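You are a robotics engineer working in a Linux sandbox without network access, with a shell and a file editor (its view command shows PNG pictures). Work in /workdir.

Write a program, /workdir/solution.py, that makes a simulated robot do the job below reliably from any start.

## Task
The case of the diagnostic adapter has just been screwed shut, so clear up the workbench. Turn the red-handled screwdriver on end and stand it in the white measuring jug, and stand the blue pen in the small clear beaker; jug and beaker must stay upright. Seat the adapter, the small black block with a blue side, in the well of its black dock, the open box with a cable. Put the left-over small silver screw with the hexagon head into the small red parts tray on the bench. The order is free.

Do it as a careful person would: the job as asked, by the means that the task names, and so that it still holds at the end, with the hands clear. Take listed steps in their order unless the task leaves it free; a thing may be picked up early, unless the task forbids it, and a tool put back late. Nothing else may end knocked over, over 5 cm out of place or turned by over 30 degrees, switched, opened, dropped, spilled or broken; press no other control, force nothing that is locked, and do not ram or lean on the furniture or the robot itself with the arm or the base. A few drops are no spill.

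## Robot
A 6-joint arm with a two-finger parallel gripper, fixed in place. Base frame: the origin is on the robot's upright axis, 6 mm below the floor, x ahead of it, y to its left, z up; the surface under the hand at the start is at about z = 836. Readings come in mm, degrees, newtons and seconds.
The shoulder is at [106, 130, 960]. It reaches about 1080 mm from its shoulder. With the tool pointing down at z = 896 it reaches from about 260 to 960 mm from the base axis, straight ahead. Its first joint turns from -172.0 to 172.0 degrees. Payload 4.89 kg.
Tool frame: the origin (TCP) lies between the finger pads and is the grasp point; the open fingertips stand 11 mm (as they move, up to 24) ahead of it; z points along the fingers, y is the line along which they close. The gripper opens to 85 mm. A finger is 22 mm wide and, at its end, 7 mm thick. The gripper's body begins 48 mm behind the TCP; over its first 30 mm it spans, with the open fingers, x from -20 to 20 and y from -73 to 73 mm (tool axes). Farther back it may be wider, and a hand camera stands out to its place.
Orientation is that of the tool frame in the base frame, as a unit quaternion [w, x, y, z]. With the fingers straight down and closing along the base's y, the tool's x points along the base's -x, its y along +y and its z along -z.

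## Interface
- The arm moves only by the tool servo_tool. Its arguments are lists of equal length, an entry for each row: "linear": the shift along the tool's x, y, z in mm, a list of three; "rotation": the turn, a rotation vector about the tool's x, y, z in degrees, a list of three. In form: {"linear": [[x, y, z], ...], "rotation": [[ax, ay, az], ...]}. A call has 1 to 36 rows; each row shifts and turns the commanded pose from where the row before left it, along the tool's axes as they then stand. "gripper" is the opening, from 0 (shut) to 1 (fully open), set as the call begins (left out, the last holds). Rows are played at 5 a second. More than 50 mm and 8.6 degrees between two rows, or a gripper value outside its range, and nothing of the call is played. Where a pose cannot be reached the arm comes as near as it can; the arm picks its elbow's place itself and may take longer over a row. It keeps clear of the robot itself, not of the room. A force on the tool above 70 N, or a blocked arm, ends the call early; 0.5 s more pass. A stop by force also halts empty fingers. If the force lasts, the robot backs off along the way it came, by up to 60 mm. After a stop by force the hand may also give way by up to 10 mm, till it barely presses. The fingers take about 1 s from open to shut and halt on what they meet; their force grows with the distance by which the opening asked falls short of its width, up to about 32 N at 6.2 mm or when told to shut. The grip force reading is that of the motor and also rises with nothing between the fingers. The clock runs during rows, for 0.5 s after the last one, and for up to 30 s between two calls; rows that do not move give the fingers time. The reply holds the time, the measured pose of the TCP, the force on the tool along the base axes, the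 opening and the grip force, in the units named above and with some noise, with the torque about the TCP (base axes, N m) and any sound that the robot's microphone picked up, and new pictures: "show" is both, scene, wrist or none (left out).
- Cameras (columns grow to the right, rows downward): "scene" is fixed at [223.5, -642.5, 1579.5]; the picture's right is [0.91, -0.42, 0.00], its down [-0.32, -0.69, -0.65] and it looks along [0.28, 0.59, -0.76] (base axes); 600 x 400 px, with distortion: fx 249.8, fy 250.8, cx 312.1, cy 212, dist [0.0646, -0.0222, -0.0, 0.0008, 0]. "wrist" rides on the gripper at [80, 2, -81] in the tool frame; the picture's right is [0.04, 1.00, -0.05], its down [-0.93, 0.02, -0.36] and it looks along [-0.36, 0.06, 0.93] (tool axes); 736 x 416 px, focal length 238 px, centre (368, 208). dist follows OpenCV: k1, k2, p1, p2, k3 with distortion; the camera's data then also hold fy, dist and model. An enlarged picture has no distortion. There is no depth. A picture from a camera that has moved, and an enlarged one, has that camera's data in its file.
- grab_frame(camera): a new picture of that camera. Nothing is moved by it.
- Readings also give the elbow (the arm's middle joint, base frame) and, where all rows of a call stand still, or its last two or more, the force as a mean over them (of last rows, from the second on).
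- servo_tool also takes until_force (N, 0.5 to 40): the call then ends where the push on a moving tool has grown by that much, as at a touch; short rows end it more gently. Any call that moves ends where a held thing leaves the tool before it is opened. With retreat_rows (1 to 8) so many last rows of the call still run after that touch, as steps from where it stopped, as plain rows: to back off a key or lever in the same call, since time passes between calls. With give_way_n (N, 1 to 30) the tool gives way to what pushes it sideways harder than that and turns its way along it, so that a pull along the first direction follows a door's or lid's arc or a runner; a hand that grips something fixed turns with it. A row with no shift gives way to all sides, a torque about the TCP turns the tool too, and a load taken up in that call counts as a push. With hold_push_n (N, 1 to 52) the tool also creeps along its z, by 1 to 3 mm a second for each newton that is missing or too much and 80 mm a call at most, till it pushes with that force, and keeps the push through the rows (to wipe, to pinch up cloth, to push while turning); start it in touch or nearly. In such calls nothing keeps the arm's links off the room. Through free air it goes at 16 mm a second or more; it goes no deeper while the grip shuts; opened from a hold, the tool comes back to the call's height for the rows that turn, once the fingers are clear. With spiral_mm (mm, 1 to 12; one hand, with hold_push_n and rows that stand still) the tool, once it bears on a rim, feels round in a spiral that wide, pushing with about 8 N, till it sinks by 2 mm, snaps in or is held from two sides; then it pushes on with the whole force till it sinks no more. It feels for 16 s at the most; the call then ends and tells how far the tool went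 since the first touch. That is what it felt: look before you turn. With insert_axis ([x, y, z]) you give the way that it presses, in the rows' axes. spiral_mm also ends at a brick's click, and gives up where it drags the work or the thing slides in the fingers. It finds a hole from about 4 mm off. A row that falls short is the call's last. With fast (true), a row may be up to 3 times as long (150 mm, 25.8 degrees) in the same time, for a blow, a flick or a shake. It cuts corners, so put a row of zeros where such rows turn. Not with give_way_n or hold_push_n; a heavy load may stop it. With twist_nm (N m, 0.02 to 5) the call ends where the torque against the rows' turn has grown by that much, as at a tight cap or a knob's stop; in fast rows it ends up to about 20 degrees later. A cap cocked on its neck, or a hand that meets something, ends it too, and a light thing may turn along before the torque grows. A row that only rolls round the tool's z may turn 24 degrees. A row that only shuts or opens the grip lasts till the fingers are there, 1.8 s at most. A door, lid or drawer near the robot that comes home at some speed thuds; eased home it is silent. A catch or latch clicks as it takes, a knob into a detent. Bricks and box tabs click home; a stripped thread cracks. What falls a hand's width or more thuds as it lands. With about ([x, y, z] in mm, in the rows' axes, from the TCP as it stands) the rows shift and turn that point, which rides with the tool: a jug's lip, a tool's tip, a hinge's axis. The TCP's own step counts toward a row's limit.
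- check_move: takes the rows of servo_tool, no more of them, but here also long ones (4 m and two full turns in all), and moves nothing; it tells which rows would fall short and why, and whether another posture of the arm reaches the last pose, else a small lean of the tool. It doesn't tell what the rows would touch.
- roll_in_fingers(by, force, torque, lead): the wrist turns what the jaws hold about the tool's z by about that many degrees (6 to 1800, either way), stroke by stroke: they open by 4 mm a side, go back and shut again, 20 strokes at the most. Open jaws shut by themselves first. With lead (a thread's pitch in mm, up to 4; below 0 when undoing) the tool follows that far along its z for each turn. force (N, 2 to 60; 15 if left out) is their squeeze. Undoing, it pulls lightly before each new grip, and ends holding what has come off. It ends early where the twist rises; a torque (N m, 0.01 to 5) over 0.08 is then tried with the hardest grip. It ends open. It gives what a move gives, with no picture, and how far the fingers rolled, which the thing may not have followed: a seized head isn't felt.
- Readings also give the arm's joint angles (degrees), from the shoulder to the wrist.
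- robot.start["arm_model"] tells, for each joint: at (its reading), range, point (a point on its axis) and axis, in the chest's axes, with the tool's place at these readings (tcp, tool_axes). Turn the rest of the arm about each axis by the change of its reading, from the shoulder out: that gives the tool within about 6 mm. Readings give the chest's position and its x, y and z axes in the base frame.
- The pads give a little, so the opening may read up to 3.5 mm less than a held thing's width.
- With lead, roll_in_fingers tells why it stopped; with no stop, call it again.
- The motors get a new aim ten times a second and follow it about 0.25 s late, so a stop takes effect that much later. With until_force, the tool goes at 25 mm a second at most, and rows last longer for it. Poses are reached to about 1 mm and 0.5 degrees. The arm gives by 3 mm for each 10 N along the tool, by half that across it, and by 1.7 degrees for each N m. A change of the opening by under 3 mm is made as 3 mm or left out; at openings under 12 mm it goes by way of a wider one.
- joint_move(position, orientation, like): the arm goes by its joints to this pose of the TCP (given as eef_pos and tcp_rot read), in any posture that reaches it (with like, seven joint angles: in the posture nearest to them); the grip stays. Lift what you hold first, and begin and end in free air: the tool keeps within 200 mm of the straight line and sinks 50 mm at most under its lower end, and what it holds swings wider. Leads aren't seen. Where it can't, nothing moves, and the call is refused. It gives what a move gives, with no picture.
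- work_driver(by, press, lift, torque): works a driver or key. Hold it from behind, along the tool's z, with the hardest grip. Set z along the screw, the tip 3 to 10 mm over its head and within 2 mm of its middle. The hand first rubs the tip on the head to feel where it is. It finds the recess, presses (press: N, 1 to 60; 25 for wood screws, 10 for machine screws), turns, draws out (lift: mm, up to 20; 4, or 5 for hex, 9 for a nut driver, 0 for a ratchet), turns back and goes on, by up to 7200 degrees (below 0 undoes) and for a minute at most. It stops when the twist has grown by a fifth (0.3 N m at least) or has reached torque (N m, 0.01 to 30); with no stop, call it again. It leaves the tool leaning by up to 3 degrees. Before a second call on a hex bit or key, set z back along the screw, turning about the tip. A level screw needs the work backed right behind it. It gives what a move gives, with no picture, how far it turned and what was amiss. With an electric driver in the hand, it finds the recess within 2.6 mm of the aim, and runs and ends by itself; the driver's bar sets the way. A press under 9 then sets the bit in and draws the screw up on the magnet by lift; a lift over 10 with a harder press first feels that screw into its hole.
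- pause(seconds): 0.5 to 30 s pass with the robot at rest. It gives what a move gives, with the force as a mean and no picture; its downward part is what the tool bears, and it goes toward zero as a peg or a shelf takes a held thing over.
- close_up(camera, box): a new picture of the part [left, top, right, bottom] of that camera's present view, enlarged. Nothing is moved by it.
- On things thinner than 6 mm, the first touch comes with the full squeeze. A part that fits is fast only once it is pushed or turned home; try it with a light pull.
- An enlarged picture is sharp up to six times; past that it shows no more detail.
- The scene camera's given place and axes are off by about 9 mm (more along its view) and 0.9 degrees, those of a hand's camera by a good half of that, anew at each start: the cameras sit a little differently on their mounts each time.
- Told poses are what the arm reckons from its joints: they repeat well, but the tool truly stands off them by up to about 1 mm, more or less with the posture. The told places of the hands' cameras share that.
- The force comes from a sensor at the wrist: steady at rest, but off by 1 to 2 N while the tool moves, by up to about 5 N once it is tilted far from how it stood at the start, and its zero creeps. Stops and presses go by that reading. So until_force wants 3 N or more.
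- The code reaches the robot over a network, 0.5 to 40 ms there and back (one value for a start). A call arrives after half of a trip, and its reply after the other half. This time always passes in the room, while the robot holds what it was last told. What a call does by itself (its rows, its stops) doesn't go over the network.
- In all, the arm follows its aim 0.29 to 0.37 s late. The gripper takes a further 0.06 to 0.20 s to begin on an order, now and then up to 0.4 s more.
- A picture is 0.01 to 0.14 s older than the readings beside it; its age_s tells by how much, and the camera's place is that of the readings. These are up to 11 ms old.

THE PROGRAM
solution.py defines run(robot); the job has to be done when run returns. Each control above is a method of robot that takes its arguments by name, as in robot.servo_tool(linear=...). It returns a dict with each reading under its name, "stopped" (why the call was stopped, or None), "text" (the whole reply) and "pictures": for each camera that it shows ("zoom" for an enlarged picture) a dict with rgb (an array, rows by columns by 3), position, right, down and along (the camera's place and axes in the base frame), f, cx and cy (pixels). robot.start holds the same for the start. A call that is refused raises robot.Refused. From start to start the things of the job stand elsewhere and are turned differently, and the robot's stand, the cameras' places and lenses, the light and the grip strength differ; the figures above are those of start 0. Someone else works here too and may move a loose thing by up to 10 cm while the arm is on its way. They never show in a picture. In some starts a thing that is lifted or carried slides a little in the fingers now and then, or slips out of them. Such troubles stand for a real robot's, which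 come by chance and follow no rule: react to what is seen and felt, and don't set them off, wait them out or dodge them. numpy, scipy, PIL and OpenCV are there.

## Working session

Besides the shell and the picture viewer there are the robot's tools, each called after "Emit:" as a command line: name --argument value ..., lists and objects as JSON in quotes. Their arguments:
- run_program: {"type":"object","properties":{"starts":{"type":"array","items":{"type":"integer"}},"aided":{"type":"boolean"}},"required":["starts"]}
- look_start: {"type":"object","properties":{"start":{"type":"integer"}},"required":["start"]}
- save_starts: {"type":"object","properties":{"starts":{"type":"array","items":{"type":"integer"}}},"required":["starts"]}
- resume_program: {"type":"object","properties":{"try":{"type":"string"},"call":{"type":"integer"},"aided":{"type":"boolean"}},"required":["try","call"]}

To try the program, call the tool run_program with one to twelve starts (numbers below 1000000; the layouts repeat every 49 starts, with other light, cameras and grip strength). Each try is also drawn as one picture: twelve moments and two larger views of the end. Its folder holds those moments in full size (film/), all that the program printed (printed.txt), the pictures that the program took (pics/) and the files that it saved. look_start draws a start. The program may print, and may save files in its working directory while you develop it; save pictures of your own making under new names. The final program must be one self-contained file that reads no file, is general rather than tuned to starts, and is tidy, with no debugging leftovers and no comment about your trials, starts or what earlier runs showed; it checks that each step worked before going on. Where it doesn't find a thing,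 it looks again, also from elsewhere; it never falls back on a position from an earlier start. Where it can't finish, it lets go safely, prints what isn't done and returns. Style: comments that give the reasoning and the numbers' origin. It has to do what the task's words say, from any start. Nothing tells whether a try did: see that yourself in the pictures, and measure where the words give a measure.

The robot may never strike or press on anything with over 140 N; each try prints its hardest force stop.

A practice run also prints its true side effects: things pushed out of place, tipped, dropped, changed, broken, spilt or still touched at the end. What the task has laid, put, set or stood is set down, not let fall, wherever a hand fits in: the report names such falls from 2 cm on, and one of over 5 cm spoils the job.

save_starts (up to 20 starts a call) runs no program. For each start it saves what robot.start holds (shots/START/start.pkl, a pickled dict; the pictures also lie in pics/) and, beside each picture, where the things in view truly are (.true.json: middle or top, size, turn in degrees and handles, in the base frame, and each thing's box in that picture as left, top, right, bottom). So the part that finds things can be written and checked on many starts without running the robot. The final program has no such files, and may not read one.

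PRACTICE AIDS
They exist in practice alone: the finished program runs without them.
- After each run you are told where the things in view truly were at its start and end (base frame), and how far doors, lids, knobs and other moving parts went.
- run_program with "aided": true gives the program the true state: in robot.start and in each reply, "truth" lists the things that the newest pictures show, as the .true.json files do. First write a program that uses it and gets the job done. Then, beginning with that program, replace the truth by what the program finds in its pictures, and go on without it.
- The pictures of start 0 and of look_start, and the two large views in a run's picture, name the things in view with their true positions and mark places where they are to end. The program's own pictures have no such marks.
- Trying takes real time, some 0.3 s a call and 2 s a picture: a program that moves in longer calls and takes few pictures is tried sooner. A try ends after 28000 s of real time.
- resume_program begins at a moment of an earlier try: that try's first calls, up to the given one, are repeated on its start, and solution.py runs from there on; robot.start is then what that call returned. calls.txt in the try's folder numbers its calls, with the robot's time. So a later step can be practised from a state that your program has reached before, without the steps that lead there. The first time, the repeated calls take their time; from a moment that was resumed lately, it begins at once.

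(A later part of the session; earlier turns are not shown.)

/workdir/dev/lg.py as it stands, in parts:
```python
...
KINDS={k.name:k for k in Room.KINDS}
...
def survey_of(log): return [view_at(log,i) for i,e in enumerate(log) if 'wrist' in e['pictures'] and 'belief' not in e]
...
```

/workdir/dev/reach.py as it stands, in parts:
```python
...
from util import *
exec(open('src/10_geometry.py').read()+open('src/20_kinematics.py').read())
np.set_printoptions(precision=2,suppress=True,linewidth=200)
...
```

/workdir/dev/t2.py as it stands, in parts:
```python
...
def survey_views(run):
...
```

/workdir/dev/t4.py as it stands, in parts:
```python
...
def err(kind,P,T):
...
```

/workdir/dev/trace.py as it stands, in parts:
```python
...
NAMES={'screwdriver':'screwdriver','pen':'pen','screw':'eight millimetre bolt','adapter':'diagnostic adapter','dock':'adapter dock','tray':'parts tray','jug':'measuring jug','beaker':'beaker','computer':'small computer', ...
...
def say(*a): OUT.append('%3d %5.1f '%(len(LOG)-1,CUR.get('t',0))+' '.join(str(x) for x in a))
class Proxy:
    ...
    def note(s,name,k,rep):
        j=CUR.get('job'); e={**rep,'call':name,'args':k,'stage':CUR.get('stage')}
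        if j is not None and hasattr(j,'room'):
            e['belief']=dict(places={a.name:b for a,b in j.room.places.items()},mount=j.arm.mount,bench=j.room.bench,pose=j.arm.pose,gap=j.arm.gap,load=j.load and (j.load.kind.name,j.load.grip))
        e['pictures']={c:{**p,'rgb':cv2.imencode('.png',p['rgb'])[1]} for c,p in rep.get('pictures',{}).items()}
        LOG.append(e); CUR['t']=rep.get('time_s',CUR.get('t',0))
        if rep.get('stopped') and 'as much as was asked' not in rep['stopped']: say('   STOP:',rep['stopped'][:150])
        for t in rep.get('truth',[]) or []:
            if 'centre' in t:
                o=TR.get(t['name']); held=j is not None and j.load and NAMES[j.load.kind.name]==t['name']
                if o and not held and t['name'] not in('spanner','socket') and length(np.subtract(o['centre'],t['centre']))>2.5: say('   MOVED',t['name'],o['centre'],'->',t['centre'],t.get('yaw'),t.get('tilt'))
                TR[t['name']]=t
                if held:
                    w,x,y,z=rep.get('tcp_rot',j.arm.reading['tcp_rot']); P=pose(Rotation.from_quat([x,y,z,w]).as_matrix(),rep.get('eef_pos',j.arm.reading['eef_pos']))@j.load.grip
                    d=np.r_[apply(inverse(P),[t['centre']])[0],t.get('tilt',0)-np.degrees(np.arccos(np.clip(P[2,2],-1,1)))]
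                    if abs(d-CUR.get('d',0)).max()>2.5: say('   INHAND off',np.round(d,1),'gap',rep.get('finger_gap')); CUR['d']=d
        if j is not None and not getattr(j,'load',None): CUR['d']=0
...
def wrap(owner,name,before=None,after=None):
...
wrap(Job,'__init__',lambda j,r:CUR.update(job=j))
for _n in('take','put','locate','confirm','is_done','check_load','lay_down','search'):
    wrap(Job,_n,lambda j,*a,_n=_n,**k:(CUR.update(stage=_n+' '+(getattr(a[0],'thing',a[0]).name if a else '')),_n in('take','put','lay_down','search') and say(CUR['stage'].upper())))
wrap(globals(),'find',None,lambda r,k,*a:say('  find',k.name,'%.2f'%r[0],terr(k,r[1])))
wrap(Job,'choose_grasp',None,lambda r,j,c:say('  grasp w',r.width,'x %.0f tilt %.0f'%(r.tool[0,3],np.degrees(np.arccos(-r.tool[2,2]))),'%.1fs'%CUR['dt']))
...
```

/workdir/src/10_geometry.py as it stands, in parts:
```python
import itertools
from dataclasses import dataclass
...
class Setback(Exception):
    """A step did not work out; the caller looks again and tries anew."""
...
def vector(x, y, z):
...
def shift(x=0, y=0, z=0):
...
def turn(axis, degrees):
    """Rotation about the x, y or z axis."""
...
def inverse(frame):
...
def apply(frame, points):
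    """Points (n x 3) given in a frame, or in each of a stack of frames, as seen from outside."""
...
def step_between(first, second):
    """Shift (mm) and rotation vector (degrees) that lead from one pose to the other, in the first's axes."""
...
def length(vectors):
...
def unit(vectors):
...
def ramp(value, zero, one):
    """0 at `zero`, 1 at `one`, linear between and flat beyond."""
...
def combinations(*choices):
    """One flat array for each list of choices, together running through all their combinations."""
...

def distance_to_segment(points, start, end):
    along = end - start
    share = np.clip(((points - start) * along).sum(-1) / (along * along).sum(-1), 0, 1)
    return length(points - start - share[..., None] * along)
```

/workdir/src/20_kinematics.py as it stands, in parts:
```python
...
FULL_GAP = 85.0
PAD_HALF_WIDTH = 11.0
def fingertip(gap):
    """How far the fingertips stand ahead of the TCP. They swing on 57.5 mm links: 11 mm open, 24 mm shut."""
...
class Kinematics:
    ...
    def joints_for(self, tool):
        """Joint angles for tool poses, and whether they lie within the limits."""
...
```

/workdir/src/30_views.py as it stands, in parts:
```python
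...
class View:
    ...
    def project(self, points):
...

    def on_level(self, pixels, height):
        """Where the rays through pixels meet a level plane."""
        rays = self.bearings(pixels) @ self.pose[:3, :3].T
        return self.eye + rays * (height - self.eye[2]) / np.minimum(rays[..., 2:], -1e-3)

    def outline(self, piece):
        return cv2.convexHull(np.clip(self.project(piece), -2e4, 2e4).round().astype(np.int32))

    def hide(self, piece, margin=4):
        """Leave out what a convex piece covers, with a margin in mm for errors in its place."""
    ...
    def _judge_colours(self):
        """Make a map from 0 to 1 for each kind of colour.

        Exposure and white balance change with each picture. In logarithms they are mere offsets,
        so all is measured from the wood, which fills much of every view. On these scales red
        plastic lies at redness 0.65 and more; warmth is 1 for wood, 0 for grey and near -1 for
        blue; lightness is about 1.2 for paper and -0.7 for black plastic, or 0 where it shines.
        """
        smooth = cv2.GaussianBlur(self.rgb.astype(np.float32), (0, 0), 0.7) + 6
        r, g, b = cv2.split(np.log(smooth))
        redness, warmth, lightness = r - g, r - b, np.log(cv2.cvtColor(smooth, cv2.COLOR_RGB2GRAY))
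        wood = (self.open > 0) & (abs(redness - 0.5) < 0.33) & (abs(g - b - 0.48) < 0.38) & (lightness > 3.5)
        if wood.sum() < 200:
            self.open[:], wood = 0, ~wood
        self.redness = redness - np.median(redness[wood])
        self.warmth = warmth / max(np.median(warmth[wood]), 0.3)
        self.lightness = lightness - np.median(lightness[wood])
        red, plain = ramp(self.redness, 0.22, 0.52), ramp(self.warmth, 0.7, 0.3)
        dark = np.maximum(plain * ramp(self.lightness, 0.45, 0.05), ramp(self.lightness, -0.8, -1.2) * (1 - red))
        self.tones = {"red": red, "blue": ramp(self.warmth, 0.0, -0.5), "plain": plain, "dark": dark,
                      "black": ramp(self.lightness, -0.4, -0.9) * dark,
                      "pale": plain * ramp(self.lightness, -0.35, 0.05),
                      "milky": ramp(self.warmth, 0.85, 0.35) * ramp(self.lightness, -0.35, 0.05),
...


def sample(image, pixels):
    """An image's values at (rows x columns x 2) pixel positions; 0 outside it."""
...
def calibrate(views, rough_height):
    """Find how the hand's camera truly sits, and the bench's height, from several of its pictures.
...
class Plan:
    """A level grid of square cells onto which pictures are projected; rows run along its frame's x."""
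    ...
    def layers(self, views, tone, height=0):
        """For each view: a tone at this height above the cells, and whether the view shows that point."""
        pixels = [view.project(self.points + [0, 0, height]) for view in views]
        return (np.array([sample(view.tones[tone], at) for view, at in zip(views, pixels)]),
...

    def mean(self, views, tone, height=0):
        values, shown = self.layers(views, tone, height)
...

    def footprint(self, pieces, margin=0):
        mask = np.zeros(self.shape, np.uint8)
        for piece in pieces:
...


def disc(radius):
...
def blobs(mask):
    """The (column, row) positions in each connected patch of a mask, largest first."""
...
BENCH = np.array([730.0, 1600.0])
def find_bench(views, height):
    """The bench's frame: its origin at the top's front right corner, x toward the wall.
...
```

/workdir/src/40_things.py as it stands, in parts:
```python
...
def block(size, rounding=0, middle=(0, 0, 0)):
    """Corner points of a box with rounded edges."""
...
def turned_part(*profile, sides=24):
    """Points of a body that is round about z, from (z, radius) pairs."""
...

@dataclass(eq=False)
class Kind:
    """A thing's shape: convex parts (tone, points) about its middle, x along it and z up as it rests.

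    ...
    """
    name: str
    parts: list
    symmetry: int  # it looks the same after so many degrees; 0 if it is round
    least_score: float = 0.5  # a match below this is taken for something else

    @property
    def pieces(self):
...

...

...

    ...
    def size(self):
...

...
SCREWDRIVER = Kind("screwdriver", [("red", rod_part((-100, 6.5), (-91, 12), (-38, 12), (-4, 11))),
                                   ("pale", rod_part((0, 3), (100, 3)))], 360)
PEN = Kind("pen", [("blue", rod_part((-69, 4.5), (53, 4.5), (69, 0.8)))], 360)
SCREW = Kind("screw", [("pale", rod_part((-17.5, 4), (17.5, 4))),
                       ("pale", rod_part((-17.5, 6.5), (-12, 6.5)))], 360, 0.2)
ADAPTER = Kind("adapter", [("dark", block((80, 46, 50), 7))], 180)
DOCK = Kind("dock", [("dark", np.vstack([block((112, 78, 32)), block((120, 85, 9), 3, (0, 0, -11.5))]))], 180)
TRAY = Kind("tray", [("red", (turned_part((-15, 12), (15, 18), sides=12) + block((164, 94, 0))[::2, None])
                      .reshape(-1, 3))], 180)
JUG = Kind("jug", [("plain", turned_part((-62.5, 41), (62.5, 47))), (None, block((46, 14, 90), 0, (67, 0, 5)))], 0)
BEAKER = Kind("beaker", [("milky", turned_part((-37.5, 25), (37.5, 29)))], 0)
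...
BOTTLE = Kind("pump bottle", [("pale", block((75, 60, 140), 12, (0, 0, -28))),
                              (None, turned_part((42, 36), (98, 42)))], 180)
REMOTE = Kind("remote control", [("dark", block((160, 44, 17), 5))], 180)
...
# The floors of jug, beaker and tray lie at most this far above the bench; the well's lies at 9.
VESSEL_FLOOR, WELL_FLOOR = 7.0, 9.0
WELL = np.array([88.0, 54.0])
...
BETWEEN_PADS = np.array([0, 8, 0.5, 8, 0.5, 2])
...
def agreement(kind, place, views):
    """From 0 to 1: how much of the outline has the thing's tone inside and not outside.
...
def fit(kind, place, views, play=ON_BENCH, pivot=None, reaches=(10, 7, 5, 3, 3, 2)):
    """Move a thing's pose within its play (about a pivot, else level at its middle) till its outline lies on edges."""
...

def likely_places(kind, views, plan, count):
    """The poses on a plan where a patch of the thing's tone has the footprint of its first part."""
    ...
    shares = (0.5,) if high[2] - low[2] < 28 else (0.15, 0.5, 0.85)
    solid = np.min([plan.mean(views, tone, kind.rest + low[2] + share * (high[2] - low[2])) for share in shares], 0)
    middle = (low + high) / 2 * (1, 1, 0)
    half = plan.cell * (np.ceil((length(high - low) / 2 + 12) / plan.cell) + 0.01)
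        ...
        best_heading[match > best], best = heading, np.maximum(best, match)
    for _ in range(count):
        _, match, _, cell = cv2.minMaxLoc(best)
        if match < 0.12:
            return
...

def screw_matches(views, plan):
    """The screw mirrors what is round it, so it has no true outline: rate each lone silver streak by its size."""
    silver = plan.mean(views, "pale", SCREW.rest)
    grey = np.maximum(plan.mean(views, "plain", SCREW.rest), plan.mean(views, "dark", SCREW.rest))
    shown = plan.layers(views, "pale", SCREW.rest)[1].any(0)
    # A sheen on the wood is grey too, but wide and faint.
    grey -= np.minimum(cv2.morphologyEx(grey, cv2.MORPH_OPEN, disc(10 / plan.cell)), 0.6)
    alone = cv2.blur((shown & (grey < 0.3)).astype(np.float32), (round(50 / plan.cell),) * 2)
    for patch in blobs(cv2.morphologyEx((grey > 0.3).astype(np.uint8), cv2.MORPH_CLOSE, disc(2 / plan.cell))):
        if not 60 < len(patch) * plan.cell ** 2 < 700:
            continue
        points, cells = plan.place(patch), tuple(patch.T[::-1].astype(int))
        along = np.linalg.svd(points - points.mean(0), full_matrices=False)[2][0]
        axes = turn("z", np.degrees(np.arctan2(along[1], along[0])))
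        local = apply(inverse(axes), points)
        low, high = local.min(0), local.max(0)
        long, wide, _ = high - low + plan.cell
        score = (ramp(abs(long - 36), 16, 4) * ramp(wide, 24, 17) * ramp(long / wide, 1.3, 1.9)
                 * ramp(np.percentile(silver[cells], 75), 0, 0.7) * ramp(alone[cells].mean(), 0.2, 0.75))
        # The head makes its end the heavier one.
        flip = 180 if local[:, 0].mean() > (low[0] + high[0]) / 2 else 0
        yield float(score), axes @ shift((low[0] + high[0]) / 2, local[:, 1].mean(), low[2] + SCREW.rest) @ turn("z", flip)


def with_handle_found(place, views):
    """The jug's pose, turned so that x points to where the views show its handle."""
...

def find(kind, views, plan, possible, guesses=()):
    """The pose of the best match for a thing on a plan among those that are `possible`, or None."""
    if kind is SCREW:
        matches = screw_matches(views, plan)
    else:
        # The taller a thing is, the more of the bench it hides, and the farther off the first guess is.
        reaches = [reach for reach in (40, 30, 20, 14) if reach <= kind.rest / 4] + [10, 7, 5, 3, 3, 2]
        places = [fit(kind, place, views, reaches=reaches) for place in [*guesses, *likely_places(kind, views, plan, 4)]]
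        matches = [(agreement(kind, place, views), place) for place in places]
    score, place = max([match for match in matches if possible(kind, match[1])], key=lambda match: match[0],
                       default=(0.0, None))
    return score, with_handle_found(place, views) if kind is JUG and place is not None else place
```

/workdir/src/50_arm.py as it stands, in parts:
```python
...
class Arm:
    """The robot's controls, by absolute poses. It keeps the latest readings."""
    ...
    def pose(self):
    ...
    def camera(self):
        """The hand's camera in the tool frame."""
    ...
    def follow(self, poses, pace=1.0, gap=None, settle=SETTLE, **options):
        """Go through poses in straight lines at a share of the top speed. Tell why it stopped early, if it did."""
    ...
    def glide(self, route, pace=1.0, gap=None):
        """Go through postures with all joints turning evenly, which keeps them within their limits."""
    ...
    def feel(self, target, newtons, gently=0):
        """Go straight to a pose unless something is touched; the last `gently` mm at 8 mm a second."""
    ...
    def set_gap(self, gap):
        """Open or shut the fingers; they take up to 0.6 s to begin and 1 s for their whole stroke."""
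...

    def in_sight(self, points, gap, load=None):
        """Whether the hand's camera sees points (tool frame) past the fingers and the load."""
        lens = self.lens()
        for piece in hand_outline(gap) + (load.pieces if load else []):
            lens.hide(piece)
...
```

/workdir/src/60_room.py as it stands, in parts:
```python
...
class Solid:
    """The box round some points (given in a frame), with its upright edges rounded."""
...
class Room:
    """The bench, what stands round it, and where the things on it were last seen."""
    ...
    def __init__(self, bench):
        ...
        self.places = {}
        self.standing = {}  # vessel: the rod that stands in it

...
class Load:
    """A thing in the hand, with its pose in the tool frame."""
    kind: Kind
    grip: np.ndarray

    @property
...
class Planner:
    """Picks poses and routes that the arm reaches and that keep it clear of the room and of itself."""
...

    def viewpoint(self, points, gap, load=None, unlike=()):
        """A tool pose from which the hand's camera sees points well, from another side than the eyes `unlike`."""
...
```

View /tmp/b.png

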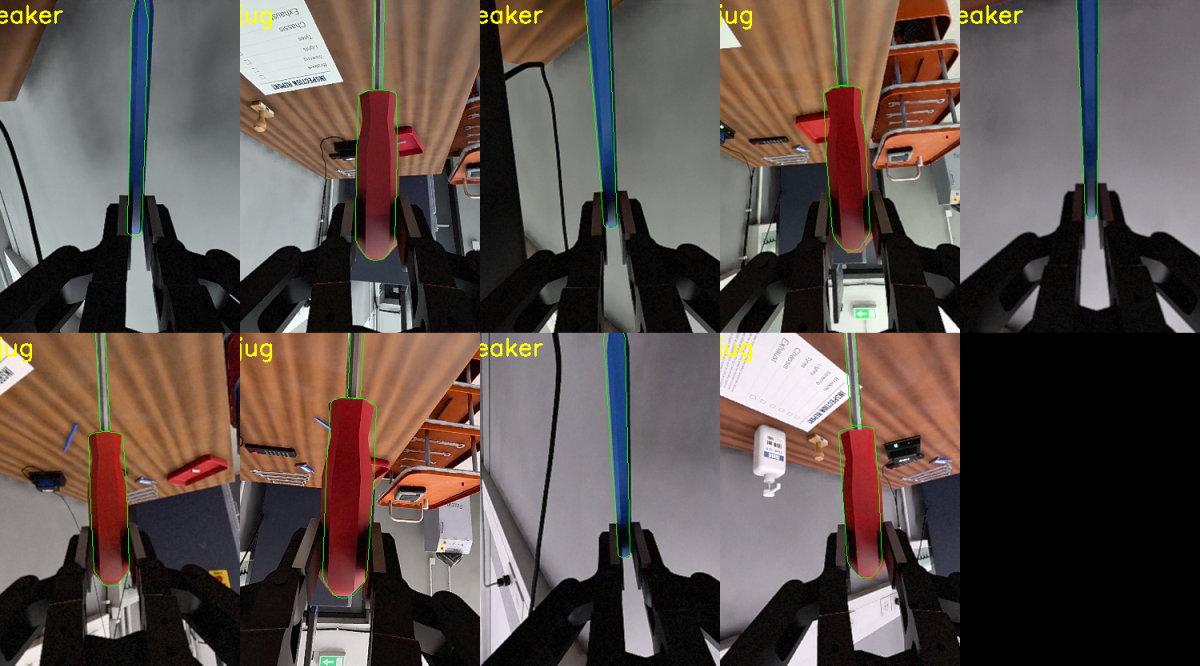

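```bash
cd /workdir; python - <<'E'
s=open('src/30_views.py').read()
a=s.index('        if wood.sum() < 200:'); b=s.index('        red, plain = ramp')
s=s[:a]+'''        # With no wood in the picture, its usual colour has to do.
        of_wood = ([np.median(scale[wood]) for scale in (redness, warmth, lightness)] if wood.mean() > 0.02
                   else (0.5, 1.0, np.median(lightness) - 0.3))
        self.redness, self.lightness = redness - of_wood[0], lightness - of_wood[2]
        self.warmth = warmth / max(of_wood[1], 0.3)
'''+s[b:]
s=s.replace('''    def footprint(self''','''    def most(self, views, tone, height=0):
        values, shown = self.layers(views, tone, height)
        return (values * shown).max(0)

    def footprint(self''')
s=s.replace('''    def outline(self, piece):''','''    def tone_at(self, tone, points):
        """A tone at (rows x columns x 3) points, and whether they are in sight."""
        pixels = self.project(points)
        return sample(self.tones[tone], pixels), sample(self.open, pixels) > 0.99

    def outline(self, piece):''')
a=s.index('        pixels = [view.project(self.points + [0, 0, height])'); b=s.index('    def mean(')
s=s[:a]+'''        values, shown = zip(*(view.tone_at(tone, self.points + [0, 0, height]) for view in views))
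        return np.array(values), np.array(shown)

'''+s[b:]
a=s.index('    def on_level'); b=s.index('    def tone_at'); s=s[:a]+s[b:]
open('src/30_views.py','w').write(s)

s=open('src/40_things.py').read()
s=s.replace('''@dataclass(eq=False)
class Kind:''','''def walls(long, wide, high, thick):
    """The four walls of an open box."""
    return [wall for side in (-0.5, 0.5) for wall in (block((long, thick, high), 0, (0, side * (wide - thick), 0)),
                                                      block((thick, wide, high), 0, (side * (long - thick), 0, 0)))]


@dataclass(eq=False)
class Kind:''')
s=s.replace('''for something else
''','''for something else
    hollow: list = None  # the pieces to keep clear of, if there is room inside it
''')
s=s.replace('''(0, 0, -11.5))]))], 180)''','''(0, 0, -11.5))]))], 180,
            hollow=walls(114, 80, 32, 13))''')
s=s.replace('''.reshape(-1, 3))], 180)''','''.reshape(-1, 3))], 180, hollow=walls(200, 130, 30, 9))''')
s=s.replace("(None, turned_part((42, 36), (98, 42)))], 180)","(None, turned_part((42, 36), (98, 42)))], 180, 0.6)")
s=s.replace('''def likely_places(kind, views, plan, count):''','''def likely_places(kind, views, plan):''')
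s=s.replace('''    solid = np.min([plan.mean(views, tone, kind.rest + low[2] + share * (high[2] - low[2])) for share in shares], 0)
''','''    heights = kind.rest + low[2] + np.array(shares) * (high[2] - low[2])
    solid = np.min([plan.mean(views, tone, height) for height in heights], 0) ** 1.5
''')
s=s.replace('''    for _ in range(count):
        _, match''','''    for _ in range(20):
        _, match''')
s=s.replace("match < 0.12","match < 0.1")
a=s.index('def screw_matches'); b=s.index('def with_handle_found')
s=s[:a]+'''def screw_matches(views, plan):
    """The screw mirrors what is round it, so it has no true outline: rate each lone silver streak by its size."""
    silver, grey = (plan.mean(views, tone, 10) for tone in ("pale", "plain"))
    witnesses = plan.layers(views, "pale", 10)[1].sum(0)
    # A sheen on the wood is grey too, so try several levels of grey.
    for level in (0.3, 0.6, 0.9):
        streaks = cv2.morphologyEx((grey > level).astype(np.uint8), cv2.MORPH_CLOSE, disc(2 / plan.cell))
        alone = cv2.blur((witnesses > 0) * ramp(grey, 0.6, 0.2), (round(50 / plan.cell),) * 2)
        for patch in blobs(streaks):
            if not 80 < len(patch) * plan.cell ** 2 < 600:
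                continue
            points, cells = plan.place(patch), tuple(patch.T[::-1].astype(int))
            along = np.linalg.svd(points - points.mean(0), full_matrices=False)[2][0]
            axes = turn("z", np.degrees(np.arctan2(along[1], along[0])))
            x, y, z = apply(inverse(axes), points).T
            long, wide, middle = np.ptp(x) + plan.cell, np.ptp(y) + plan.cell, (x.min() + x.max()) / 2
            score = (ramp(abs(long - 35), 14, 3) * ramp(wide, 22, 16) * ramp(np.percentile(silver[cells], 75), 0.1, 0.9)
                     * ramp(alone[cells].mean(), 0.2, 0.75) * ramp(witnesses[cells].mean() / len(views), 0, 0.5))
            # The head makes its end the heavier one.
            yield float(score), axes @ shift(middle, y.mean(), z[0] + SCREW.rest) @ turn("z", 180 * (x.mean() > middle))


'''+s[b:]
a=s.index('def find(kind')
s=s[:a]+'''def find(kind, views, plan, possible, guesses=()):
    """The score and pose of the best match for a thing that rests on a plan, among those that are `possible`."""
    if kind is SCREW:
        matches = screw_matches(views, plan)
    else:
        likely = itertools.islice((place for place in likely_places(kind, views, plan) if possible(place)), 8)
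        # The taller a thing is, the more of the bench it hides, and the farther off the first guess is.
        reaches = [reach for reach in (40, 30, 20, 14) if reach <= kind.rest / 4] + [10, 7, 5, 3, 3, 2]
        places = [fit(kind, place, views, reaches=reaches) for place in [*guesses, *likely]]
        matches = [(agreement(kind, place, views), place) for place in places]
    score, place = best_of(match for match in matches if possible(match[1]))
    return score, with_handle_found(place, views) if kind is JUG and place is not None else place


def slid_in_hand(kind, place, view, pads):
    """Where a held rod is seen to be, from where it was thought to be and the pose of the pads."""
    tone, points = kind.parts[0]
    # First run along it, in case its ends are too far off for the fit to find them.
    marks, slides = np.arange(-180, 180, 2.0), np.arange(-80, 81, 2.0)
    values, shown = view.tone_at(tone, apply(place, vector(marks, 0, 0))[None])
    covered = (marks >= points[:, 0].min() + slides[:, None]) & (marks <= points[:, 0].max() + slides[:, None])
    slide = slides[np.argmax((covered * shown * (values - 0.5)).sum(1) - 0.02 * abs(slides))]
    return fit(kind, place @ shift(slide if abs(slide) > 14 else 0), [view], BETWEEN_PADS, pads,
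               (14, 14, 10, 8, 5, 3, 2, 2, 1.5, 1.5))


def find_standing(rod, vessel, at, views):
    """The score and pose of a rod that has its point on the floor of a vessel and leans on its rim."""
    foot, mouth = (length(vessel.pieces[0][k, :2]) - 3 for k in (0, -1))
    out, around, bearing = combinations((0.1, 0.4, 0.7, 0.95), np.arange(0, 360, 20), np.arange(0, 360, 5))
    tips = (at @ turn("z", around) @ shift(out * foot, 0, VESSEL_FLOOR - vessel.rest))[:, :3, 3]
    ups = unit((at @ turn("z", bearing) @ shift(mouth - rod.rest, 0, vessel.rest))[:, :3, 3] - tips)
    # Its colour has to show from the rim up to its end, and not beyond.
    marks = tips[:, None] + ups[:, None] * (rod.size[0] + np.array([-60, -46, -32, -20, -9, 22]))[:, None]
    scores = []
    for view in views:
        values, shown = view.tone_at(rod.parts[0][0], marks)
        scores.append((values * shown) @ (0.2, 0.2, 0.2, 0.2, 0.2, -0.1))
    scores = np.min(scores, 0)
    tip, up = tips[scores.argmax()], ups[scores.argmax()]
    heading, lean = np.degrees([np.arctan2(up[1], up[0]), np.arccos(up[2])])
    return scores.max(), shift(*tip) @ turn("z", heading) @ turn("y", 90 + lean) @ shift(-rod.size[0] / 2)


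'''
open('src/40_things.py','w').write(s)

s=open('src/10_geometry.py').read()
s=s.replace('''def distance_to_segment''','''def best_of(rated):
    """The (score, choice) pair with the highest score."""
    return max(rated, key=lambda pair: pair[0], default=(-np.inf, None))


def distance_to_segment''')
open('src/10_geometry.py','w').write(s)

s=open('src/60_room.py').read()
a=s.index('        self.standing = {}'); b=s.index('@dataclass\nclass Load')
s=s[:a]+'''        self.refuted = []  # (kind, point): it seemed to be there, but a closer look showed otherwise
        self.plan = Plan(bench, (-30, 0), BENCH, 2)
        self.bare = np.zeros(self.plan.shape, np.float32)

    def take_stock(self, views, kinds=KINDS):
        """Find things in pictures of the whole bench, and how far each spot is from things that are not tracked."""
        bare = self.plan.most(views, "wood", 2) > 0.5
        for kind in self.KINDS:
            if kind in kinds:
                self.places.pop(kind, None)
                possible = self.possible(kind)
                score, place = find(kind, views, self.plan, lambda place: possible(place) and not any(
                    other is kind and length(place[:3, 3] - point) < 15 for other, point in self.refuted))
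                if score > kind.least_score:
                    self.places[kind] = place
            if kind in self.places:
                pieces = [apply(self.places[kind], piece) for piece in kind.pieces]
                bare |= self.plan.footprint(pieces, 10)
                for view, piece in itertools.product(views, pieces):
                    view.hide(piece, 2 + kind.rest / 25)
        self.bare = cv2.distanceTransform(np.pad(bare[1:-1, 1:-1], 1).astype(np.uint8), cv2.DIST_L2, 5) * self.plan.cell

    def possible(self, kind):
        """A test of whether a thing can rest at a pose: on the bench, and not where another one is."""
        solids, inward = self.solids([kind]), inverse(self.bench)

        def test(place):
            foot = vector(*place[:2, 3], self.height + 8)[None]
            return apply(inward, foot)[0, 0] > -10 and all(solid.distance(foot)[0] > 0 for solid in solids)
        return test

    def solids(self, ignore=()):
        return [Solid(self.bench, corners) for corners in self.SURROUNDINGS] + [
            Solid(place, piece, 6 if kind.symmetry else np.inf)
            for kind, place in self.places.items() if kind not in ignore for piece in kind.hollow or kind.pieces]


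'''+s[b:]
a=s.index('    def viewpoint')
s=s[:a]+'''    def viewpoint(self, points, gap, unlike=(), aslant=0):
        """A tool pose from which the camera sees points well: about so far aslant, and not as from the eyes `unlike`."""
        middle = (points.min(0) + points.max(0)) / 2
        outward = np.degrees(np.arctan2(*(middle - self.kinematics.root)[1::-1]))
        distance, slant, sideways, roll = combinations((230, 290, 360, 450), np.arange(-30, 46, 15),
                                                       np.arange(-40, 41, 20), np.arange(-150, 151, 30))
        sights = shift(*middle) @ turn("z", outward) @ turn("x", sideways) @ turn("y", 180 - slant) @ shift(z=-distance)
        # Half way between the picture's edge and the fingertips, the camera looks 10 degrees off the tool's axis.
        poses = sights @ turn("z", roll) @ turn("y", 10) @ shift(*-self.arm.camera[:3, 3])
        eyes = sights[:, :3, 3]
        shown = self.arm.in_sight(apply(inverse(poses), points), gap)
        lines = middle + (eyes - middle)[:, None] * np.linspace(0.1, 1, 19)[:, None]
        in_front = np.min([solid.distance(lines).min(1) for solid in self.room.solids()
                           if solid.half[2] > 20 and solid.distance(middle[None])[0] > 0], 0)
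        effort = length(self.kinematics.joints_for(poses)[0] - self.arm.joints)
        merits = (self.merits(poses[None], gap, floor=70) + 60 * shown.mean(1) + 60 * ramp(in_front, -20, 40)
                  - 0.04 * distance - 0.25 * abs(np.hypot(slant, sideways) - aslant) - 0.04 * effort)
        if unlike:
            apart = np.min([length(unit(eyes - middle) - unit(eye - middle)) for eye in unlike], 0)
            merits += 40 * ramp(apart, 0, 0.6 + aslant / 100)
        if np.isinf(merits.max()):
            raise Setback("no place to look from")
        return poses[merits.argmax()]


'''
s=s.replace('''    """A thing in the hand, with its pose in the tool frame."""
    kind: Kind
    grip: np.ndarray
''','''    """A thing in the hand: its pose in the tool frame, the same as the camera last had it, and the gap that frees it."""
    kind: Kind
    grip: np.ndarray
    seen: np.ndarray
    opening: float
''')
open('src/60_room.py','w').write(s)

s=open('src/50_arm.py').read()
s=s.replace('''    def in_sight(self, points, gap, load=None):
        """Whether the hand's camera sees points (tool frame) past the fingers and the load."""''','''    def in_sight(self, points, gap):
        """Whether the hand's camera sees points (tool frame) past the fingers."""''').replace(" + (load.pieces if load else []):",":")
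open('src/50_arm.py','w').write(s)
E
cat > src/70_chores.py <<'E'
# --------------------------------------------------------------------------- ways to take and to put

# The hand comes down on a thing, and lifts it, by this much; on thin things the fingertips skim the bench.
LIFT, SKIM = 55.0, 1.0


@dataclass
class Grasp:
    """A tool pose in a thing's frame, the thing's width there, and how much less it is liked than the best."""
    tool: np.ndarray
    width: float
    cost: float

    @property
    def opening(self):
        # 7 mm to spare on each side: things are seen to within 2, and may lie 20 from each other.
        return min(self.width + 14, FULL_GAP)


def grasp(kind, aim, heading, tilt, width, lowest, cost):
    """Fingers that point at `aim`, tilted toward `heading`, their lowest corner so far above the thing's foot."""
    sine, cosine = np.sin(np.radians(tilt)), np.cos(np.radians(tilt))
    back = fingertip(width) + (lowest + PAD_HALF_WIDTH * abs(sine) - kind.rest - aim[2]) / cosine
    return Grasp(shift(*aim) @ turn("z", heading) @ turn("y", -tilt) @ turn("x", 180) @ shift(z=-back), width, cost)


@dataclass
class Ways:
    """Ways to put a thing down: for each its pose at rest, the pose that it comes from, and a cost."""
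    rests: np.ndarray
    hovers: np.ndarray
    costs: np.ndarray
    upended: bool = False

    def at(self, frame):
        return Ways(frame @ self.rests, frame @ self.hovers, self.costs, self.upended)

    def stages(self, grip):
        """The tool's poses when it holds the thing so: before, as it lets go, and after."""
        hovers, rests = self.hovers @ inverse(grip), self.rests @ inverse(grip)
        # The fingers leave a standing rod sideways, and rise above its end.
        return np.array([hovers, rests, shift(z=45) @ rests @ shift(z=-40) if self.upended else hovers])


def standing_ways(rod, vessel, most_lean):
    """Ways to stand a rod point down in a vessel, in the vessel's frame.

    Leaning it away from the hand keeps the hand more upright and leaves it little way to topple.
    """
    lean, bearing, roll = combinations(most_lean * np.array([1, 0.6, 0.1]), np.arange(0, 360, 12),
                                       np.arange(-90, 91, 30))
    depth = vessel.size[2] - VESSEL_FLOOR
    # As much room is left at the point as at the rim.
    aside = depth * np.tan(np.radians(lean)) / 2 + (rod.rest - 5) / 2 * lean / most_lean
    upended = turn("y", 90 + lean) @ turn("x", 180 + roll) @ shift(-rod.size[0] / 2)
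    # The point comes in through the middle of the mouth, from 25 mm above it.
    return Ways(turn("z", bearing) @ shift(-aside, 0, VESSEL_FLOOR - vessel.rest) @ upended,
                turn("z", bearing) @ shift(aside * 25 / depth, 0, vessel.rest + 25) @ upended,
                0.8 * (most_lean - lean) + 0.06 * abs(roll), upended=True)


def straight_down(rests, costs=0):
    return Ways(rests, shift(z=LIFT) @ rests, costs + np.zeros(len(rests)))


@dataclass(eq=False)
class Chore:
    """A thing, its home, the ways to take it and the ways to put it there (in the home's frame)."""
    thing: Kind
    home: Kind
    grasps: list
    ways: Ways


CHORES = [
    # The well is 23 mm deep, so the fingers stay 27 above the adapter's foot. Taken by its ends it
    # leaves them just 2.5 mm a side; that is for places that the arm reaches in no other way.
    Chore(ADAPTER, DOCK,
          [grasp(ADAPTER, (0, 0, 13), heading, tilt, 80 if heading % 180 else 46, 27,
                 0.2 * abs(tilt) + (25 if heading % 180 else 0))
           for heading in (0, 90, 180, 270) for tilt in range(-48, 49, 8)],
          straight_down(shift(z=WELL_FLOOR - DOCK.rest + ADAPTER.rest) @ turn("z", np.array([0, 180])))),
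    Chore(SCREW, TRAY,
          [grasp(SCREW, (3, 0, -1.5), heading, tilt, 13, SKIM, 0.5 * abs(tilt))
           for heading in (0, 180) for tilt in range(-32, 33, 8)],
          straight_down(shift(z=TRAY_FLOOR - TRAY.rest + SCREW.rest) @ turn("z", np.arange(0, 360, 15)))),
    # Rods are taken near their blunt end with the camera on the point's side. Every degree that the
    # fingers tilt toward the point is one less that the hand has to lie over when the rod stands,
    # and brings the point farther into the camera's view; but it leaves less of the pads on the rod.
    Chore(PEN, BEAKER,
          [grasp(PEN, (x, 0, 0), 0, tilt, 9, SKIM, 0.5 * abs(tilt - 20) + 0.3 * abs(x + 32))
           for x in (-32, -50) for tilt in (-10, 0, 10, 20, 30)],
          standing_ways(PEN, BEAKER, 20)),
    Chore(SCREWDRIVER, JUG,
          [grasp(SCREWDRIVER, (x, 0, 0), 0, tilt, 24, 2.5, 0.3 * abs(tilt - 34) + 0.3 * abs(x + 56))
           for x in (-56, -74) for tilt in (-10, 5, 20, 34, 44)],
          standing_ways(SCREWDRIVER, JUG, 22)),
]


E
sed -i 's/^# The floors of jug.*/# How far these floors lie above the bench./; s/^VESSEL_FLOOR, WELL_FLOOR = 7.0, 9.0/VESSEL_FLOOR, WELL_FLOOR, TRAY_FLOOR = 6.0, 10.0, 4.0/; /^WELL = /d' src/40_things.py
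cat > src/80_job.py <<'E'
# --------------------------------------------------------------------------- the job

# The bench's top as the task gives it; the true height is found from the pictures.
ROUGH_HEIGHT = 836.0
# Hand poses for looking the bench over: x and y on it, height, heading and tilt. The right half
# comes first, as the trolley on the left can pass for wood until more of the bench is seen.
SURVEY = [(130, 550, 390, 0, -5), (130, 330, 420, -5, 25), (250, 450, 420, -80, 10), (390, 520, 390, 0, 18),
          (390, 860, 380, -25, 18), (330, 1020, 400, 70, 12), (150, 1080, 420, 25, -8), (150, 800, 420, 0, 5)]
# Nearly shut, the fingers hide the least.
LOOKING_GAP = 4.0
# A touch; the force reading is off by up to 2 N while the tool moves.
TOUCH = 4.0


class Job:
    def __init__(self, robot):
        self.arm = Arm(robot)
        self.room = self.planner = self.load = None
        self.way_out = None  # the pose to back out to while the hand is down among the things

    # ---- looking

    def get_bearings(self):
        """Look the bench over from high above anything on it, and find the camera's mount and all things."""
        arm = self.arm
        views = [arm.view()]
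        for stop in SURVEY:
            joints, reached = arm.kinematics.joints_for(self.survey_pose(find_bench(views, ROUGH_HEIGHT), *stop))
            if reached:
                self.unless_stopped(arm.glide([joints], gap=LOOKING_GAP))
                views.append(arm.view())
        arm.mount, height = calibrate(views, ROUGH_HEIGHT)
        for view in views:
            view.pose = view.told @ arm.mount
        self.room = Room(find_bench(views, height))
        self.planner = Planner(arm, self.room)
        self.room.take_stock(views)
        # The hand does not go down while something that it could knock over is unaccounted for.
        missing = [kind for kind in Room.KINDS if kind not in self.room.places and kind.rest > 20]
        if missing:
            self.search(missing)

    def survey_pose(self, bench, x, y, height, heading, tilt):
        goal, root = bench @ shift(x, y, height) @ turn("z", heading) @ turn("y", 180 - tilt), self.arm.kinematics.root
        # At this height the arm reaches from 420 to 660 mm out.
        out = (goal[:3, 3] - root)[:2]
        goal[:2, 3] = root[:2] + unit(out) * np.clip(length(out), 420, 660)
        return goal

    def search(self, kinds):
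        """Look the whole bench over again for some things, from other places than before."""
        views = []
        for stop in SURVEY[::-1]:
            goal = self.survey_pose(self.room.bench, *stop + self.chance.uniform(-1, 1, 5) * (60, 90, 0, 30, 5))
            with contextlib.suppress(Setback):
                self.travel(goal, LOOKING_GAP)
                views.append(self.arm.view())
        self.room.take_stock(views or [self.arm.view()], kinds)

    def look_at(self, place, size, earlier, aslant=0):
        """Go and take a picture of a box and what is round it, from another side than the earlier ones."""
        near, wide = (apply(place, block(size + (2 * margin, 2 * margin, 0), 30)) for margin in (50, 110))
        eyes = [view.eye for view in earlier]
        self.travel(self.planner.viewpoint(near, LOOKING_GAP, eyes, aslant), LOOKING_GAP)
        return self.arm.view(wide)

    def find_near(self, kind, place, views, margin):
        """The thing's pose if the views show it within a margin of a place, else None."""
        half = kind.size[0] / 2 + margin
        plan = Plan(shift(*place[:2, 3], self.room.height), (-half, -half), (half, half), 1 if kind is SCREW else 2)
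        score, seen = find(kind, views, plan, self.room.possible(kind), [place])
        return seen if score > kind.least_score else None

    def locate(self, kind):
        """Go and see where a thing is now; give the views that show it."""
        for _ in range(2):
            if kind not in self.room.places:
                self.search([kind])
            views = []
            while kind in self.room.places and len(views) < 3:
                place = self.room.places[kind]
                views.append(self.look_at(place, kind.size, views))
                seen = self.find_near(kind, place, views, 125)
                if seen is not None:
                    self.room.places[kind] = seen
                    # One view is enough to tell that it has stayed; a new place takes two.
                    if len(views) > 1 or length((seen - place)[:3, 3]) < 8:
                        return views
            if kind in self.room.places:
                self.room.refuted.append((kind, self.room.places.pop(kind)[:3, 3]))
        raise Setback(f"the {kind.name} is nowhere to be seen")

    def confirm(self, kind, earlier):
        """From right above a thing, make sure that it is still there, and take its pose more finely."""
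        place = self.room.places[kind]
        view = self.arm.view(apply(place, block(kind.size + (80, 80, 0))))
        seen = self.find_near(kind, place, [view], 40)
        if seen is None or length((seen - place)[:3, 3]) > 6:
            raise Setback(f"the {kind.name} is no longer where it was")
        self.room.places[kind] = seen if kind is SCREW else fit(kind, place, [view, *earlier], reaches=(4, 3, 2, 2))

    def home_is_there(self, home):
        """False if the camera, looking past the load, sees bare wood where the load's home should be."""
        view = self.arm.view()
        for piece in self.load.pieces:
            view.hide(apply(self.arm.pose, piece), 6)
        points = home.pieces[0]
        inside = apply(self.room.places[home], points * (1 - 4 / abs(points).max(0)))
        covered = cv2.fillConvexPoly(np.zeros_like(view.open), view.outline(inside), 1) * view.open
        tone = view.tones[home.parts[0][0]]
        say('  home',home.name,int(covered.sum()),'%.2f'%((covered*view.tones['wood']).sum()/(covered.sum()+1)),'%.2f'%((covered*tone).sum()/(covered.sum()+1)))
        return True

    def load_as_seen(self):
        """The held rod's pose in the tool frame, as the camera has it."""
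        arm, load = self.arm, self.load
        view = arm.view()
        # The rod shows between the fingers too.
        view.open[:] = 1
        pads = arm.pose @ shift(z=fingertip(arm.gap) - load.kind.rest / 2)
        return inverse(arm.pose) @ slid_in_hand(load.kind, arm.pose @ load.seen, view, pads)

    def load_has_slid(self):
        """Whether the held rod's point has moved in the hand since the last look; if so, allow for it."""
        load = self.load
        if load.kind not in (PEN, SCREWDRIVER):
            return False
        seen, point = self.load_as_seen(), [(load.kind.size[0] / 2, 0, 0)]
        say('  slid',np.round(np.ravel(step_between(load.seen,seen)),1),'tip %.1f'%length(apply(seen, point) - apply(load.seen, point))[0])
        if length(apply(seen, point) - apply(load.seen, point))[0] < 0.04 * load.kind.size[0]:
            return False
        # Only the change is taken over, as the camera's own error is the same in both looks.
        load.grip, load.seen = seen @ inverse(load.seen) @ load.grip, seen
        return True

    def is_done(self, chore):
        """Go and see whether a thing is at home, and its home upright."""
        thing, home, room = chore.thing, chore.home, self.room
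        views = []
        for _ in range(3):
            views.append(self.look_at(room.places[home] @ shift(z=home.rest / 2), home.size * (1, 1, 1.5), views))
            at = room.places[home] = fit(home, room.places[home], views)
            if thing is SCREW:
                floor = Plan(at @ shift(z=TRAY_FLOOR - TRAY.rest), (-95, -60), (95, 60), 1)
                score, place = best_of(screw_matches(views[-1:], floor))
            elif thing is ADAPTER:
                score, place = 1, room.places[thing]
            elif len(views) > 1:
                score, place = find_standing(thing, home, at, views[-2:])
            else:
                continue
            say('  done?',thing.name,'%.2f %.2f'%(score,agreement(home, at, views)))
            if score > 0.55 and agreement(home, at, views) > 0.4:
                room.places[thing] = place
                return True
        return False

    # ---- moving

    def unless_stopped(self, stopped):
        """Give up the step if a move ended early or the load has gone."""
        if self.load and (self.arm.gap < 3 or "left the tool" in (stopped or "")):
            kind, place = self.load.kind, self.arm.pose @ self.load.grip
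            heading = np.degrees(np.arctan2(place[1, 0], place[0, 0]))
            self.room.places[kind] = shift(*place[:2, 3], self.room.height + kind.rest) @ turn("z", heading)
            self.load = None
            raise Setback(f"the {kind.name} slipped out of the fingers")
        if stopped:
            raise Setback(f"a move ended early: {stopped}")

    def travel(self, goal, gap=None):
        route = self.planner.route(goal, max(self.arm.gap, gap or 0), self.load)
        self.unless_stopped(self.arm.glide(route, 0.6 if self.load else 1.0, gap))

    def lower(self, goal, beyond):
        """Feel the way down to a pose, or a few mm beyond it; give how far above it the hand came to rest."""
        self.way_out = self.arm.pose
        stopped = self.arm.feel(shift(z=-beyond) @ goal, TOUCH, beyond + 6)
        self.unless_stopped(None if "as much as was asked" in (stopped or "") else stopped)
        return self.arm.pose[2, 3] - goal[2, 3]

    def back_out(self, *through):
        way, self.way_out = [*through, self.way_out], None
        self.unless_stopped(self.arm.follow(way, 0.4))

    # ---- handling

    def best_way(self, kind, ways, grip, opening):
        """The merit and the tool's stages of the best way to put down a thing that is held so."""
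        stages = ways.stages(grip)
        merits = self.planner.merits(stages, opening, ignore=[kind], floor=0) - ways.costs
        return merits.max(), stages[:, merits.argmax()]

    def choose_grasp(self, chore):
        """The grasp that suits both where the thing lies and where it is to go."""
        kind, rated = chore.thing, []
        ways = chore.ways.at(self.room.places[chore.home])
        for option in chore.grasps:
            work = self.room.places[kind] @ option.tool
            merit = self.planner.merits(np.array([[work], [shift(z=LIFT) @ work]]), option.opening,
                                        ignore=[kind], floor=0)[0] - option.cost
            if merit > -np.inf:
                # A grasp that does not lead home still serves to lay the thing somewhere better.
                onward = max(self.best_way(kind, ways, inverse(option.tool), option.opening)[0], -200)
                rated.append((merit + onward, option))
        if not rated:
            raise Setback(f"the hand cannot get at the {kind.name}")
        return best_of(rated)[1]

    def take(self, chore):
        arm, kind, places = self.arm, chore.thing, self.room.places
        views = self.locate(kind)
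        option = self.choose_grasp(chore)
        self.travel(shift(z=LIFT) @ places[kind] @ option.tool, option.opening)
        self.confirm(kind, views)
        work = places[kind] @ option.tool
        self.unless_stopped(arm.follow([shift(z=LIFT - 10) @ work], 0.4, settle=0))
        # Thin things leave no room for the 2 mm by which the bench's height may be off, so touch it.
        thin = kind.rest < 10
        short = self.lower(work, 6 if thin else 0)
        if short > 3.5:
            raise Setback(f"the fingers met something on their way down to the {kind.name}")
        if thin:
            self.unless_stopped(arm.follow([shift(z=short + SKIM + 0.4) @ work], 0.2))
        arm.set_gap(0)
        self.load = Load(kind, inverse(option.tool), inverse(option.tool), option.opening)
        held = 0.8 * option.width - 4 < arm.gap < option.width + 5
        if held and kind in (PEN, SCREWDRIVER):
            self.load.seen = self.load_as_seen()
            say('  seen',np.round(np.ravel(step_between(self.load.grip,self.load.seen)),1))
            held = length((self.load.seen - self.load.grip)[:3, 3]) < 10
        if not held:
            self.load = None
            arm.set_gap(option.opening)
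            raise Setback(f"the fingers missed the {kind.name}")
        del places[kind]
        self.back_out()

    def set_down(self, ways, home=None):
        """Carry the load to the best of some ways, lower it till it rests, let go and draw back."""
        arm, load = self.arm, self.load
        for _ in range(3):
            merit, (hover, rest, away) = self.best_way(load.kind, ways, load.grip, load.opening)
            if merit == -np.inf:
                raise Setback(f"the {load.kind.name} cannot be put down there as it is held")
            self.travel(hover)
            if not self.load_has_slid():
                break
        if home and not self.home_is_there(home):
            raise Setback(f"the {home.name} is no longer where it was")
        # Pressed on its point a rod would turn in the fingers, so it stops at the floor; the rest is felt down.
        short = self.lower(rest, 0 if ways.upended else 8)
        # The lowest rim, the well's, is 23 mm above its floor.
        if home and (short > 12 or not self.home_is_there(home)):
            raise Setback(f"the {load.kind.name} did not go into the {home.name}")
        self.room.places[load.kind], self.load = arm.pose @ load.grip, None
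        arm.set_gap(load.opening)
        self.way_out = away
        self.back_out(*[rest @ shift(z=-30)] * ways.upended)

    def free_spots(self, kind):
        """Ways to lay a thing on bare wood, well clear of the others."""
        room = self.room
        x, y, heading = combinations(np.arange(60, 480, 35), np.arange(200, 1400, 35), np.arange(0, 360, 30))
        rests = room.bench @ shift(x, y, kind.rest) @ turn("z", heading)
        marks = apply(rests, vector(np.linspace(-0.5, 0.5, 7) * kind.size[0], 0, 0))
        free = np.min([sample(room.bare, room.plan.cells(marks))] + [solid.distance(marks) for solid in room.solids()],
                      (0, 2)) - kind.size[1] / 2
        costs = 60 * ramp(free, 50, 0) + 0.02 * length((rests - self.arm.pose)[:, :3, 3])
        chosen = np.argsort(costs)[:600]
        return straight_down(rests[chosen], costs[chosen])

    def empty_hand(self):
        """After a setback: back out, and lay down what the hand holds."""
        for _ in range(3):
            with contextlib.suppress(Setback):
                if self.way_out is not None:
                    self.back_out()
                if self.load:
                    self.set_down(self.free_spots(self.load.kind))

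    def attempt(self, chore):
        """One go at a chore; tell whether it is seen to be done."""
        try:
            self.locate(chore.home)
            self.take(chore)
            self.set_down(chore.ways.at(self.room.places[chore.home]), chore.home)
            return self.is_done(chore)
        except Setback as setback:
            print(f"Setback: {setback}.")
            self.empty_hand()
            return False


def run(robot):
    job = Job(robot)
    job.get_bearings()
    rest = job.arm.pose
    left = list(CHORES)
    for _ in range(2):
        left = [chore for chore in left if not any(job.attempt(chore) for _ in range(3))]
    job.travel(rest)
    for chore in left:
        print(f"Not done: the {chore.thing.name} is not in the {chore.home.name}.")
E
sed -i 's/^import itertools/import contextlib\nimport itertools/' src/10_geometry.py
sed -i 's/^        self.way_out = None  # the pose.*/&\n        self.chance = np.random.default_rng(0)/' src/80_job.py
python - <<'E'
s=open('dev/trace.py').read()
s=s.replace("j is not None and hasattr(j,'room')","j is not None and getattr(j,'room',None)")
a=s.index("for _n in("); b=s.index("wrap(globals(),'find'")
s=s[:a]+'''def _nm(j,a): return getattr(getattr(a[0],'thing',a[0]),'name',None) or (str([k.name for k in a[0]]) if isinstance(a[0],list) else j.load.kind.name+('' if len(a)>1 else ' LAY'))
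for _n in('take','set_down','locate','confirm','is_done','search'):
    wrap(Job,_n,lambda j,*a,_n=_n,**k:(CUR.update(stage=_n+' '+_nm(j,a)),_n in('take','set_down','search') and say(CUR['stage'].upper())))
'''+s[b:]
open('dev/trace.py','w').write(s)
E
cat > dev/t8.py <<'E'
import sys; sys.path.insert(0,'dev')
from lg import *
import t2
f0=t2.find
for r in sorted(sum([glob.glob(a) for a in sys.argv[1:]],[])):
    if r[5:8] in('006','007'): arm,views,z,T,log=survey_views(r); bench=find_bench(views,z)
    else:
        log=load(r); views=survey_of(log); e=next(e for e in log if 'belief' in e); bench=e['belief']['bench']; T=e['T']
    o=[]
    def f(k,*a):
        s,P=f0(k,*a); e=err(k,P,T) if k.name in NAMES else '?'
        bad=e!='?' and max(abs(float(x)) for x in e.split('|')[0].split(','))>6
        o.append('%s %.2f%s'%(k.name[-4:],s,'(%s!!)'%e if bad else '')+('!!' if s<=k.least_score else ''))
        if k is SCREW: o.append('next %.2f'%max([0]+[m for m,Q in screw_matches(a[0],a[1]) if a[2](Q) and length((Q-P)[:3,3])>15]))
        return s,P
    t2.find=f; t=time.time(); Room(bench).take_stock(views); print(r[5:].replace('start',''),*o,'%.0fs'%(time.time()-t))
E
python dev/t8.py 'runs/00[89]*' > /tmp/o1 & python dev/t8.py 'runs/007*' 'runs/006_start1*' > /tmp/o2; wait; cat /tmp/o1 /tmp/o2
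```

```text
008_0 uter 0.71 ttle 0.87 jug 0.73 aker 0.90 tray 0.89 trol 0.87 dock 0.79 pter 0.88 tamp 0.62 iver 0.95 pen 0.96 crew 1.00 next 0.42 10s
008_1 uter 0.77 ttle 0.88 jug 0.82 aker 0.97 tray 0.87 trol 0.92 dock 0.88 pter 0.89 tamp 0.29 iver 0.91 pen 0.95 crew 1.00 next 0.30 9s
009_2 uter 0.74 ttle 0.86 jug 0.81 aker 0.74 tray 0.81 trol 0.78 dock 0.89 pter 0.87 tamp 0.68 iver 0.97 pen 0.98 crew 1.00 next 0.37 9s
009_3 uter 0.74 ttle 0.87 jug 0.69 aker 0.91 tray 0.82 trol 0.88 dock 0.79 pter 0.91 tamp 0.60 iver 0.95 pen 0.96 crew 1.00 next 0.33 9s
009_4 uter 0.70 ttle 0.84 jug 0.69 aker 0.84 tray 0.91 trol 0.75 dock 0.63 pter 0.75 tamp 0.77 iver 0.93 pen 0.96 crew 1.00 next 0.38 8s
009_5 uter 0.77 ttle 0.87 jug 0.71 aker 0.92 tray 0.88 trol 0.86 dock 0.80 pter 0.67 tamp 0.35 iver 0.95 pen 0.95 crew 1.00 next 0.44 9s
009_6 uter 0.73 ttle 0.84 jug 0.77 aker 0.93(1,-7!!) tray 0.93 trol 0.90 dock 0.84 pter 0.92 tamp 0.70 iver 0.97 pen 0.94 crew 1.00 next 0.33 9s
009_7 uter 0.69 ttle 0.90 jug 0.78 aker 0.93 tray 0.92 trol 0.87 dock 0.84 pter 0.87 tamp 0.54 iver 0.97 pen 0.97 crew 1.00 next 0.38 8s
006_12 uter 0.70(-2,7|-3!!) ttle 0.81 jug 0.82 aker 0.92 tray 0.93 trol 0.88 dock 0.82 pter 0.84 tamp 0.53 iver 0.97 pen 0.96 crew 0.72 next 0.27 8s
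006_13 uter 0.76 ttle 0.87 jug 0.76 aker 0.95 tray 0.90 trol 0.91 dock 0.81 pter 0.85 tamp 0.35 iver 0.95 pen 0.97 crew 1.00 next 0.32 7s
006_15 uter 0.72 ttle 0.89 jug 0.85 aker 0.82 tray 0.92 trol 0.87 dock 0.87 pter 0.86 tamp 0.75 iver 0.88 pen 0.95 crew 1.00 next 0.44 7s
007_1 uter 0.78 ttle 0.90 jug 0.82 aker 0.98 tray 0.83 trol 0.91 dock 0.87 pter 0.87 tamp 0.24 iver 0.92 pen 0.96 crew 1.00 next 0.29 9s
007_14 uter 0.73 ttle 0.89 jug 0.73 aker 0.78 tray 0.94 trol 0.77 dock 0.69 pter 0.75 tamp 0.71 iver 0.93 pen 0.94 crew 1.00 next 0.38 10s
007_20 uter 0.77 ttle 0.87 jug 0.77 aker 0.95 tray 0.79 trol 0.84 dock 0.75 pter 0.74 tamp 0.75 iver 0.91 pen 0.95 crew 1.00 next 0.45 9s
007_23 uter 0.78 ttle 0.83 jug 0.73 aker 0.81 tray 0.94 trol 0.73 dock 0.74 pter 0.81 tamp 0.36 iver 0.93 pen 0.92 crew 1.00 next 0.51 9s
007_29 uter 0.82 ttle 0.88 jug 0.66 aker 0.86 tray 0.94 trol 0.87 dock 0.78 pter 0.85 tamp 0.57 iver 0.91 pen 0.96 crew 1.00 next 0.30 9s
007_7 uter 0.76 ttle 0.89 jug 0.82 aker 0.94 tray 0.92 trol 0.81 dock 0.79 pter 0.84 tamp 0.48 iver 0.85 pen 0.96 crew 0.89 next 0.33 9s
```

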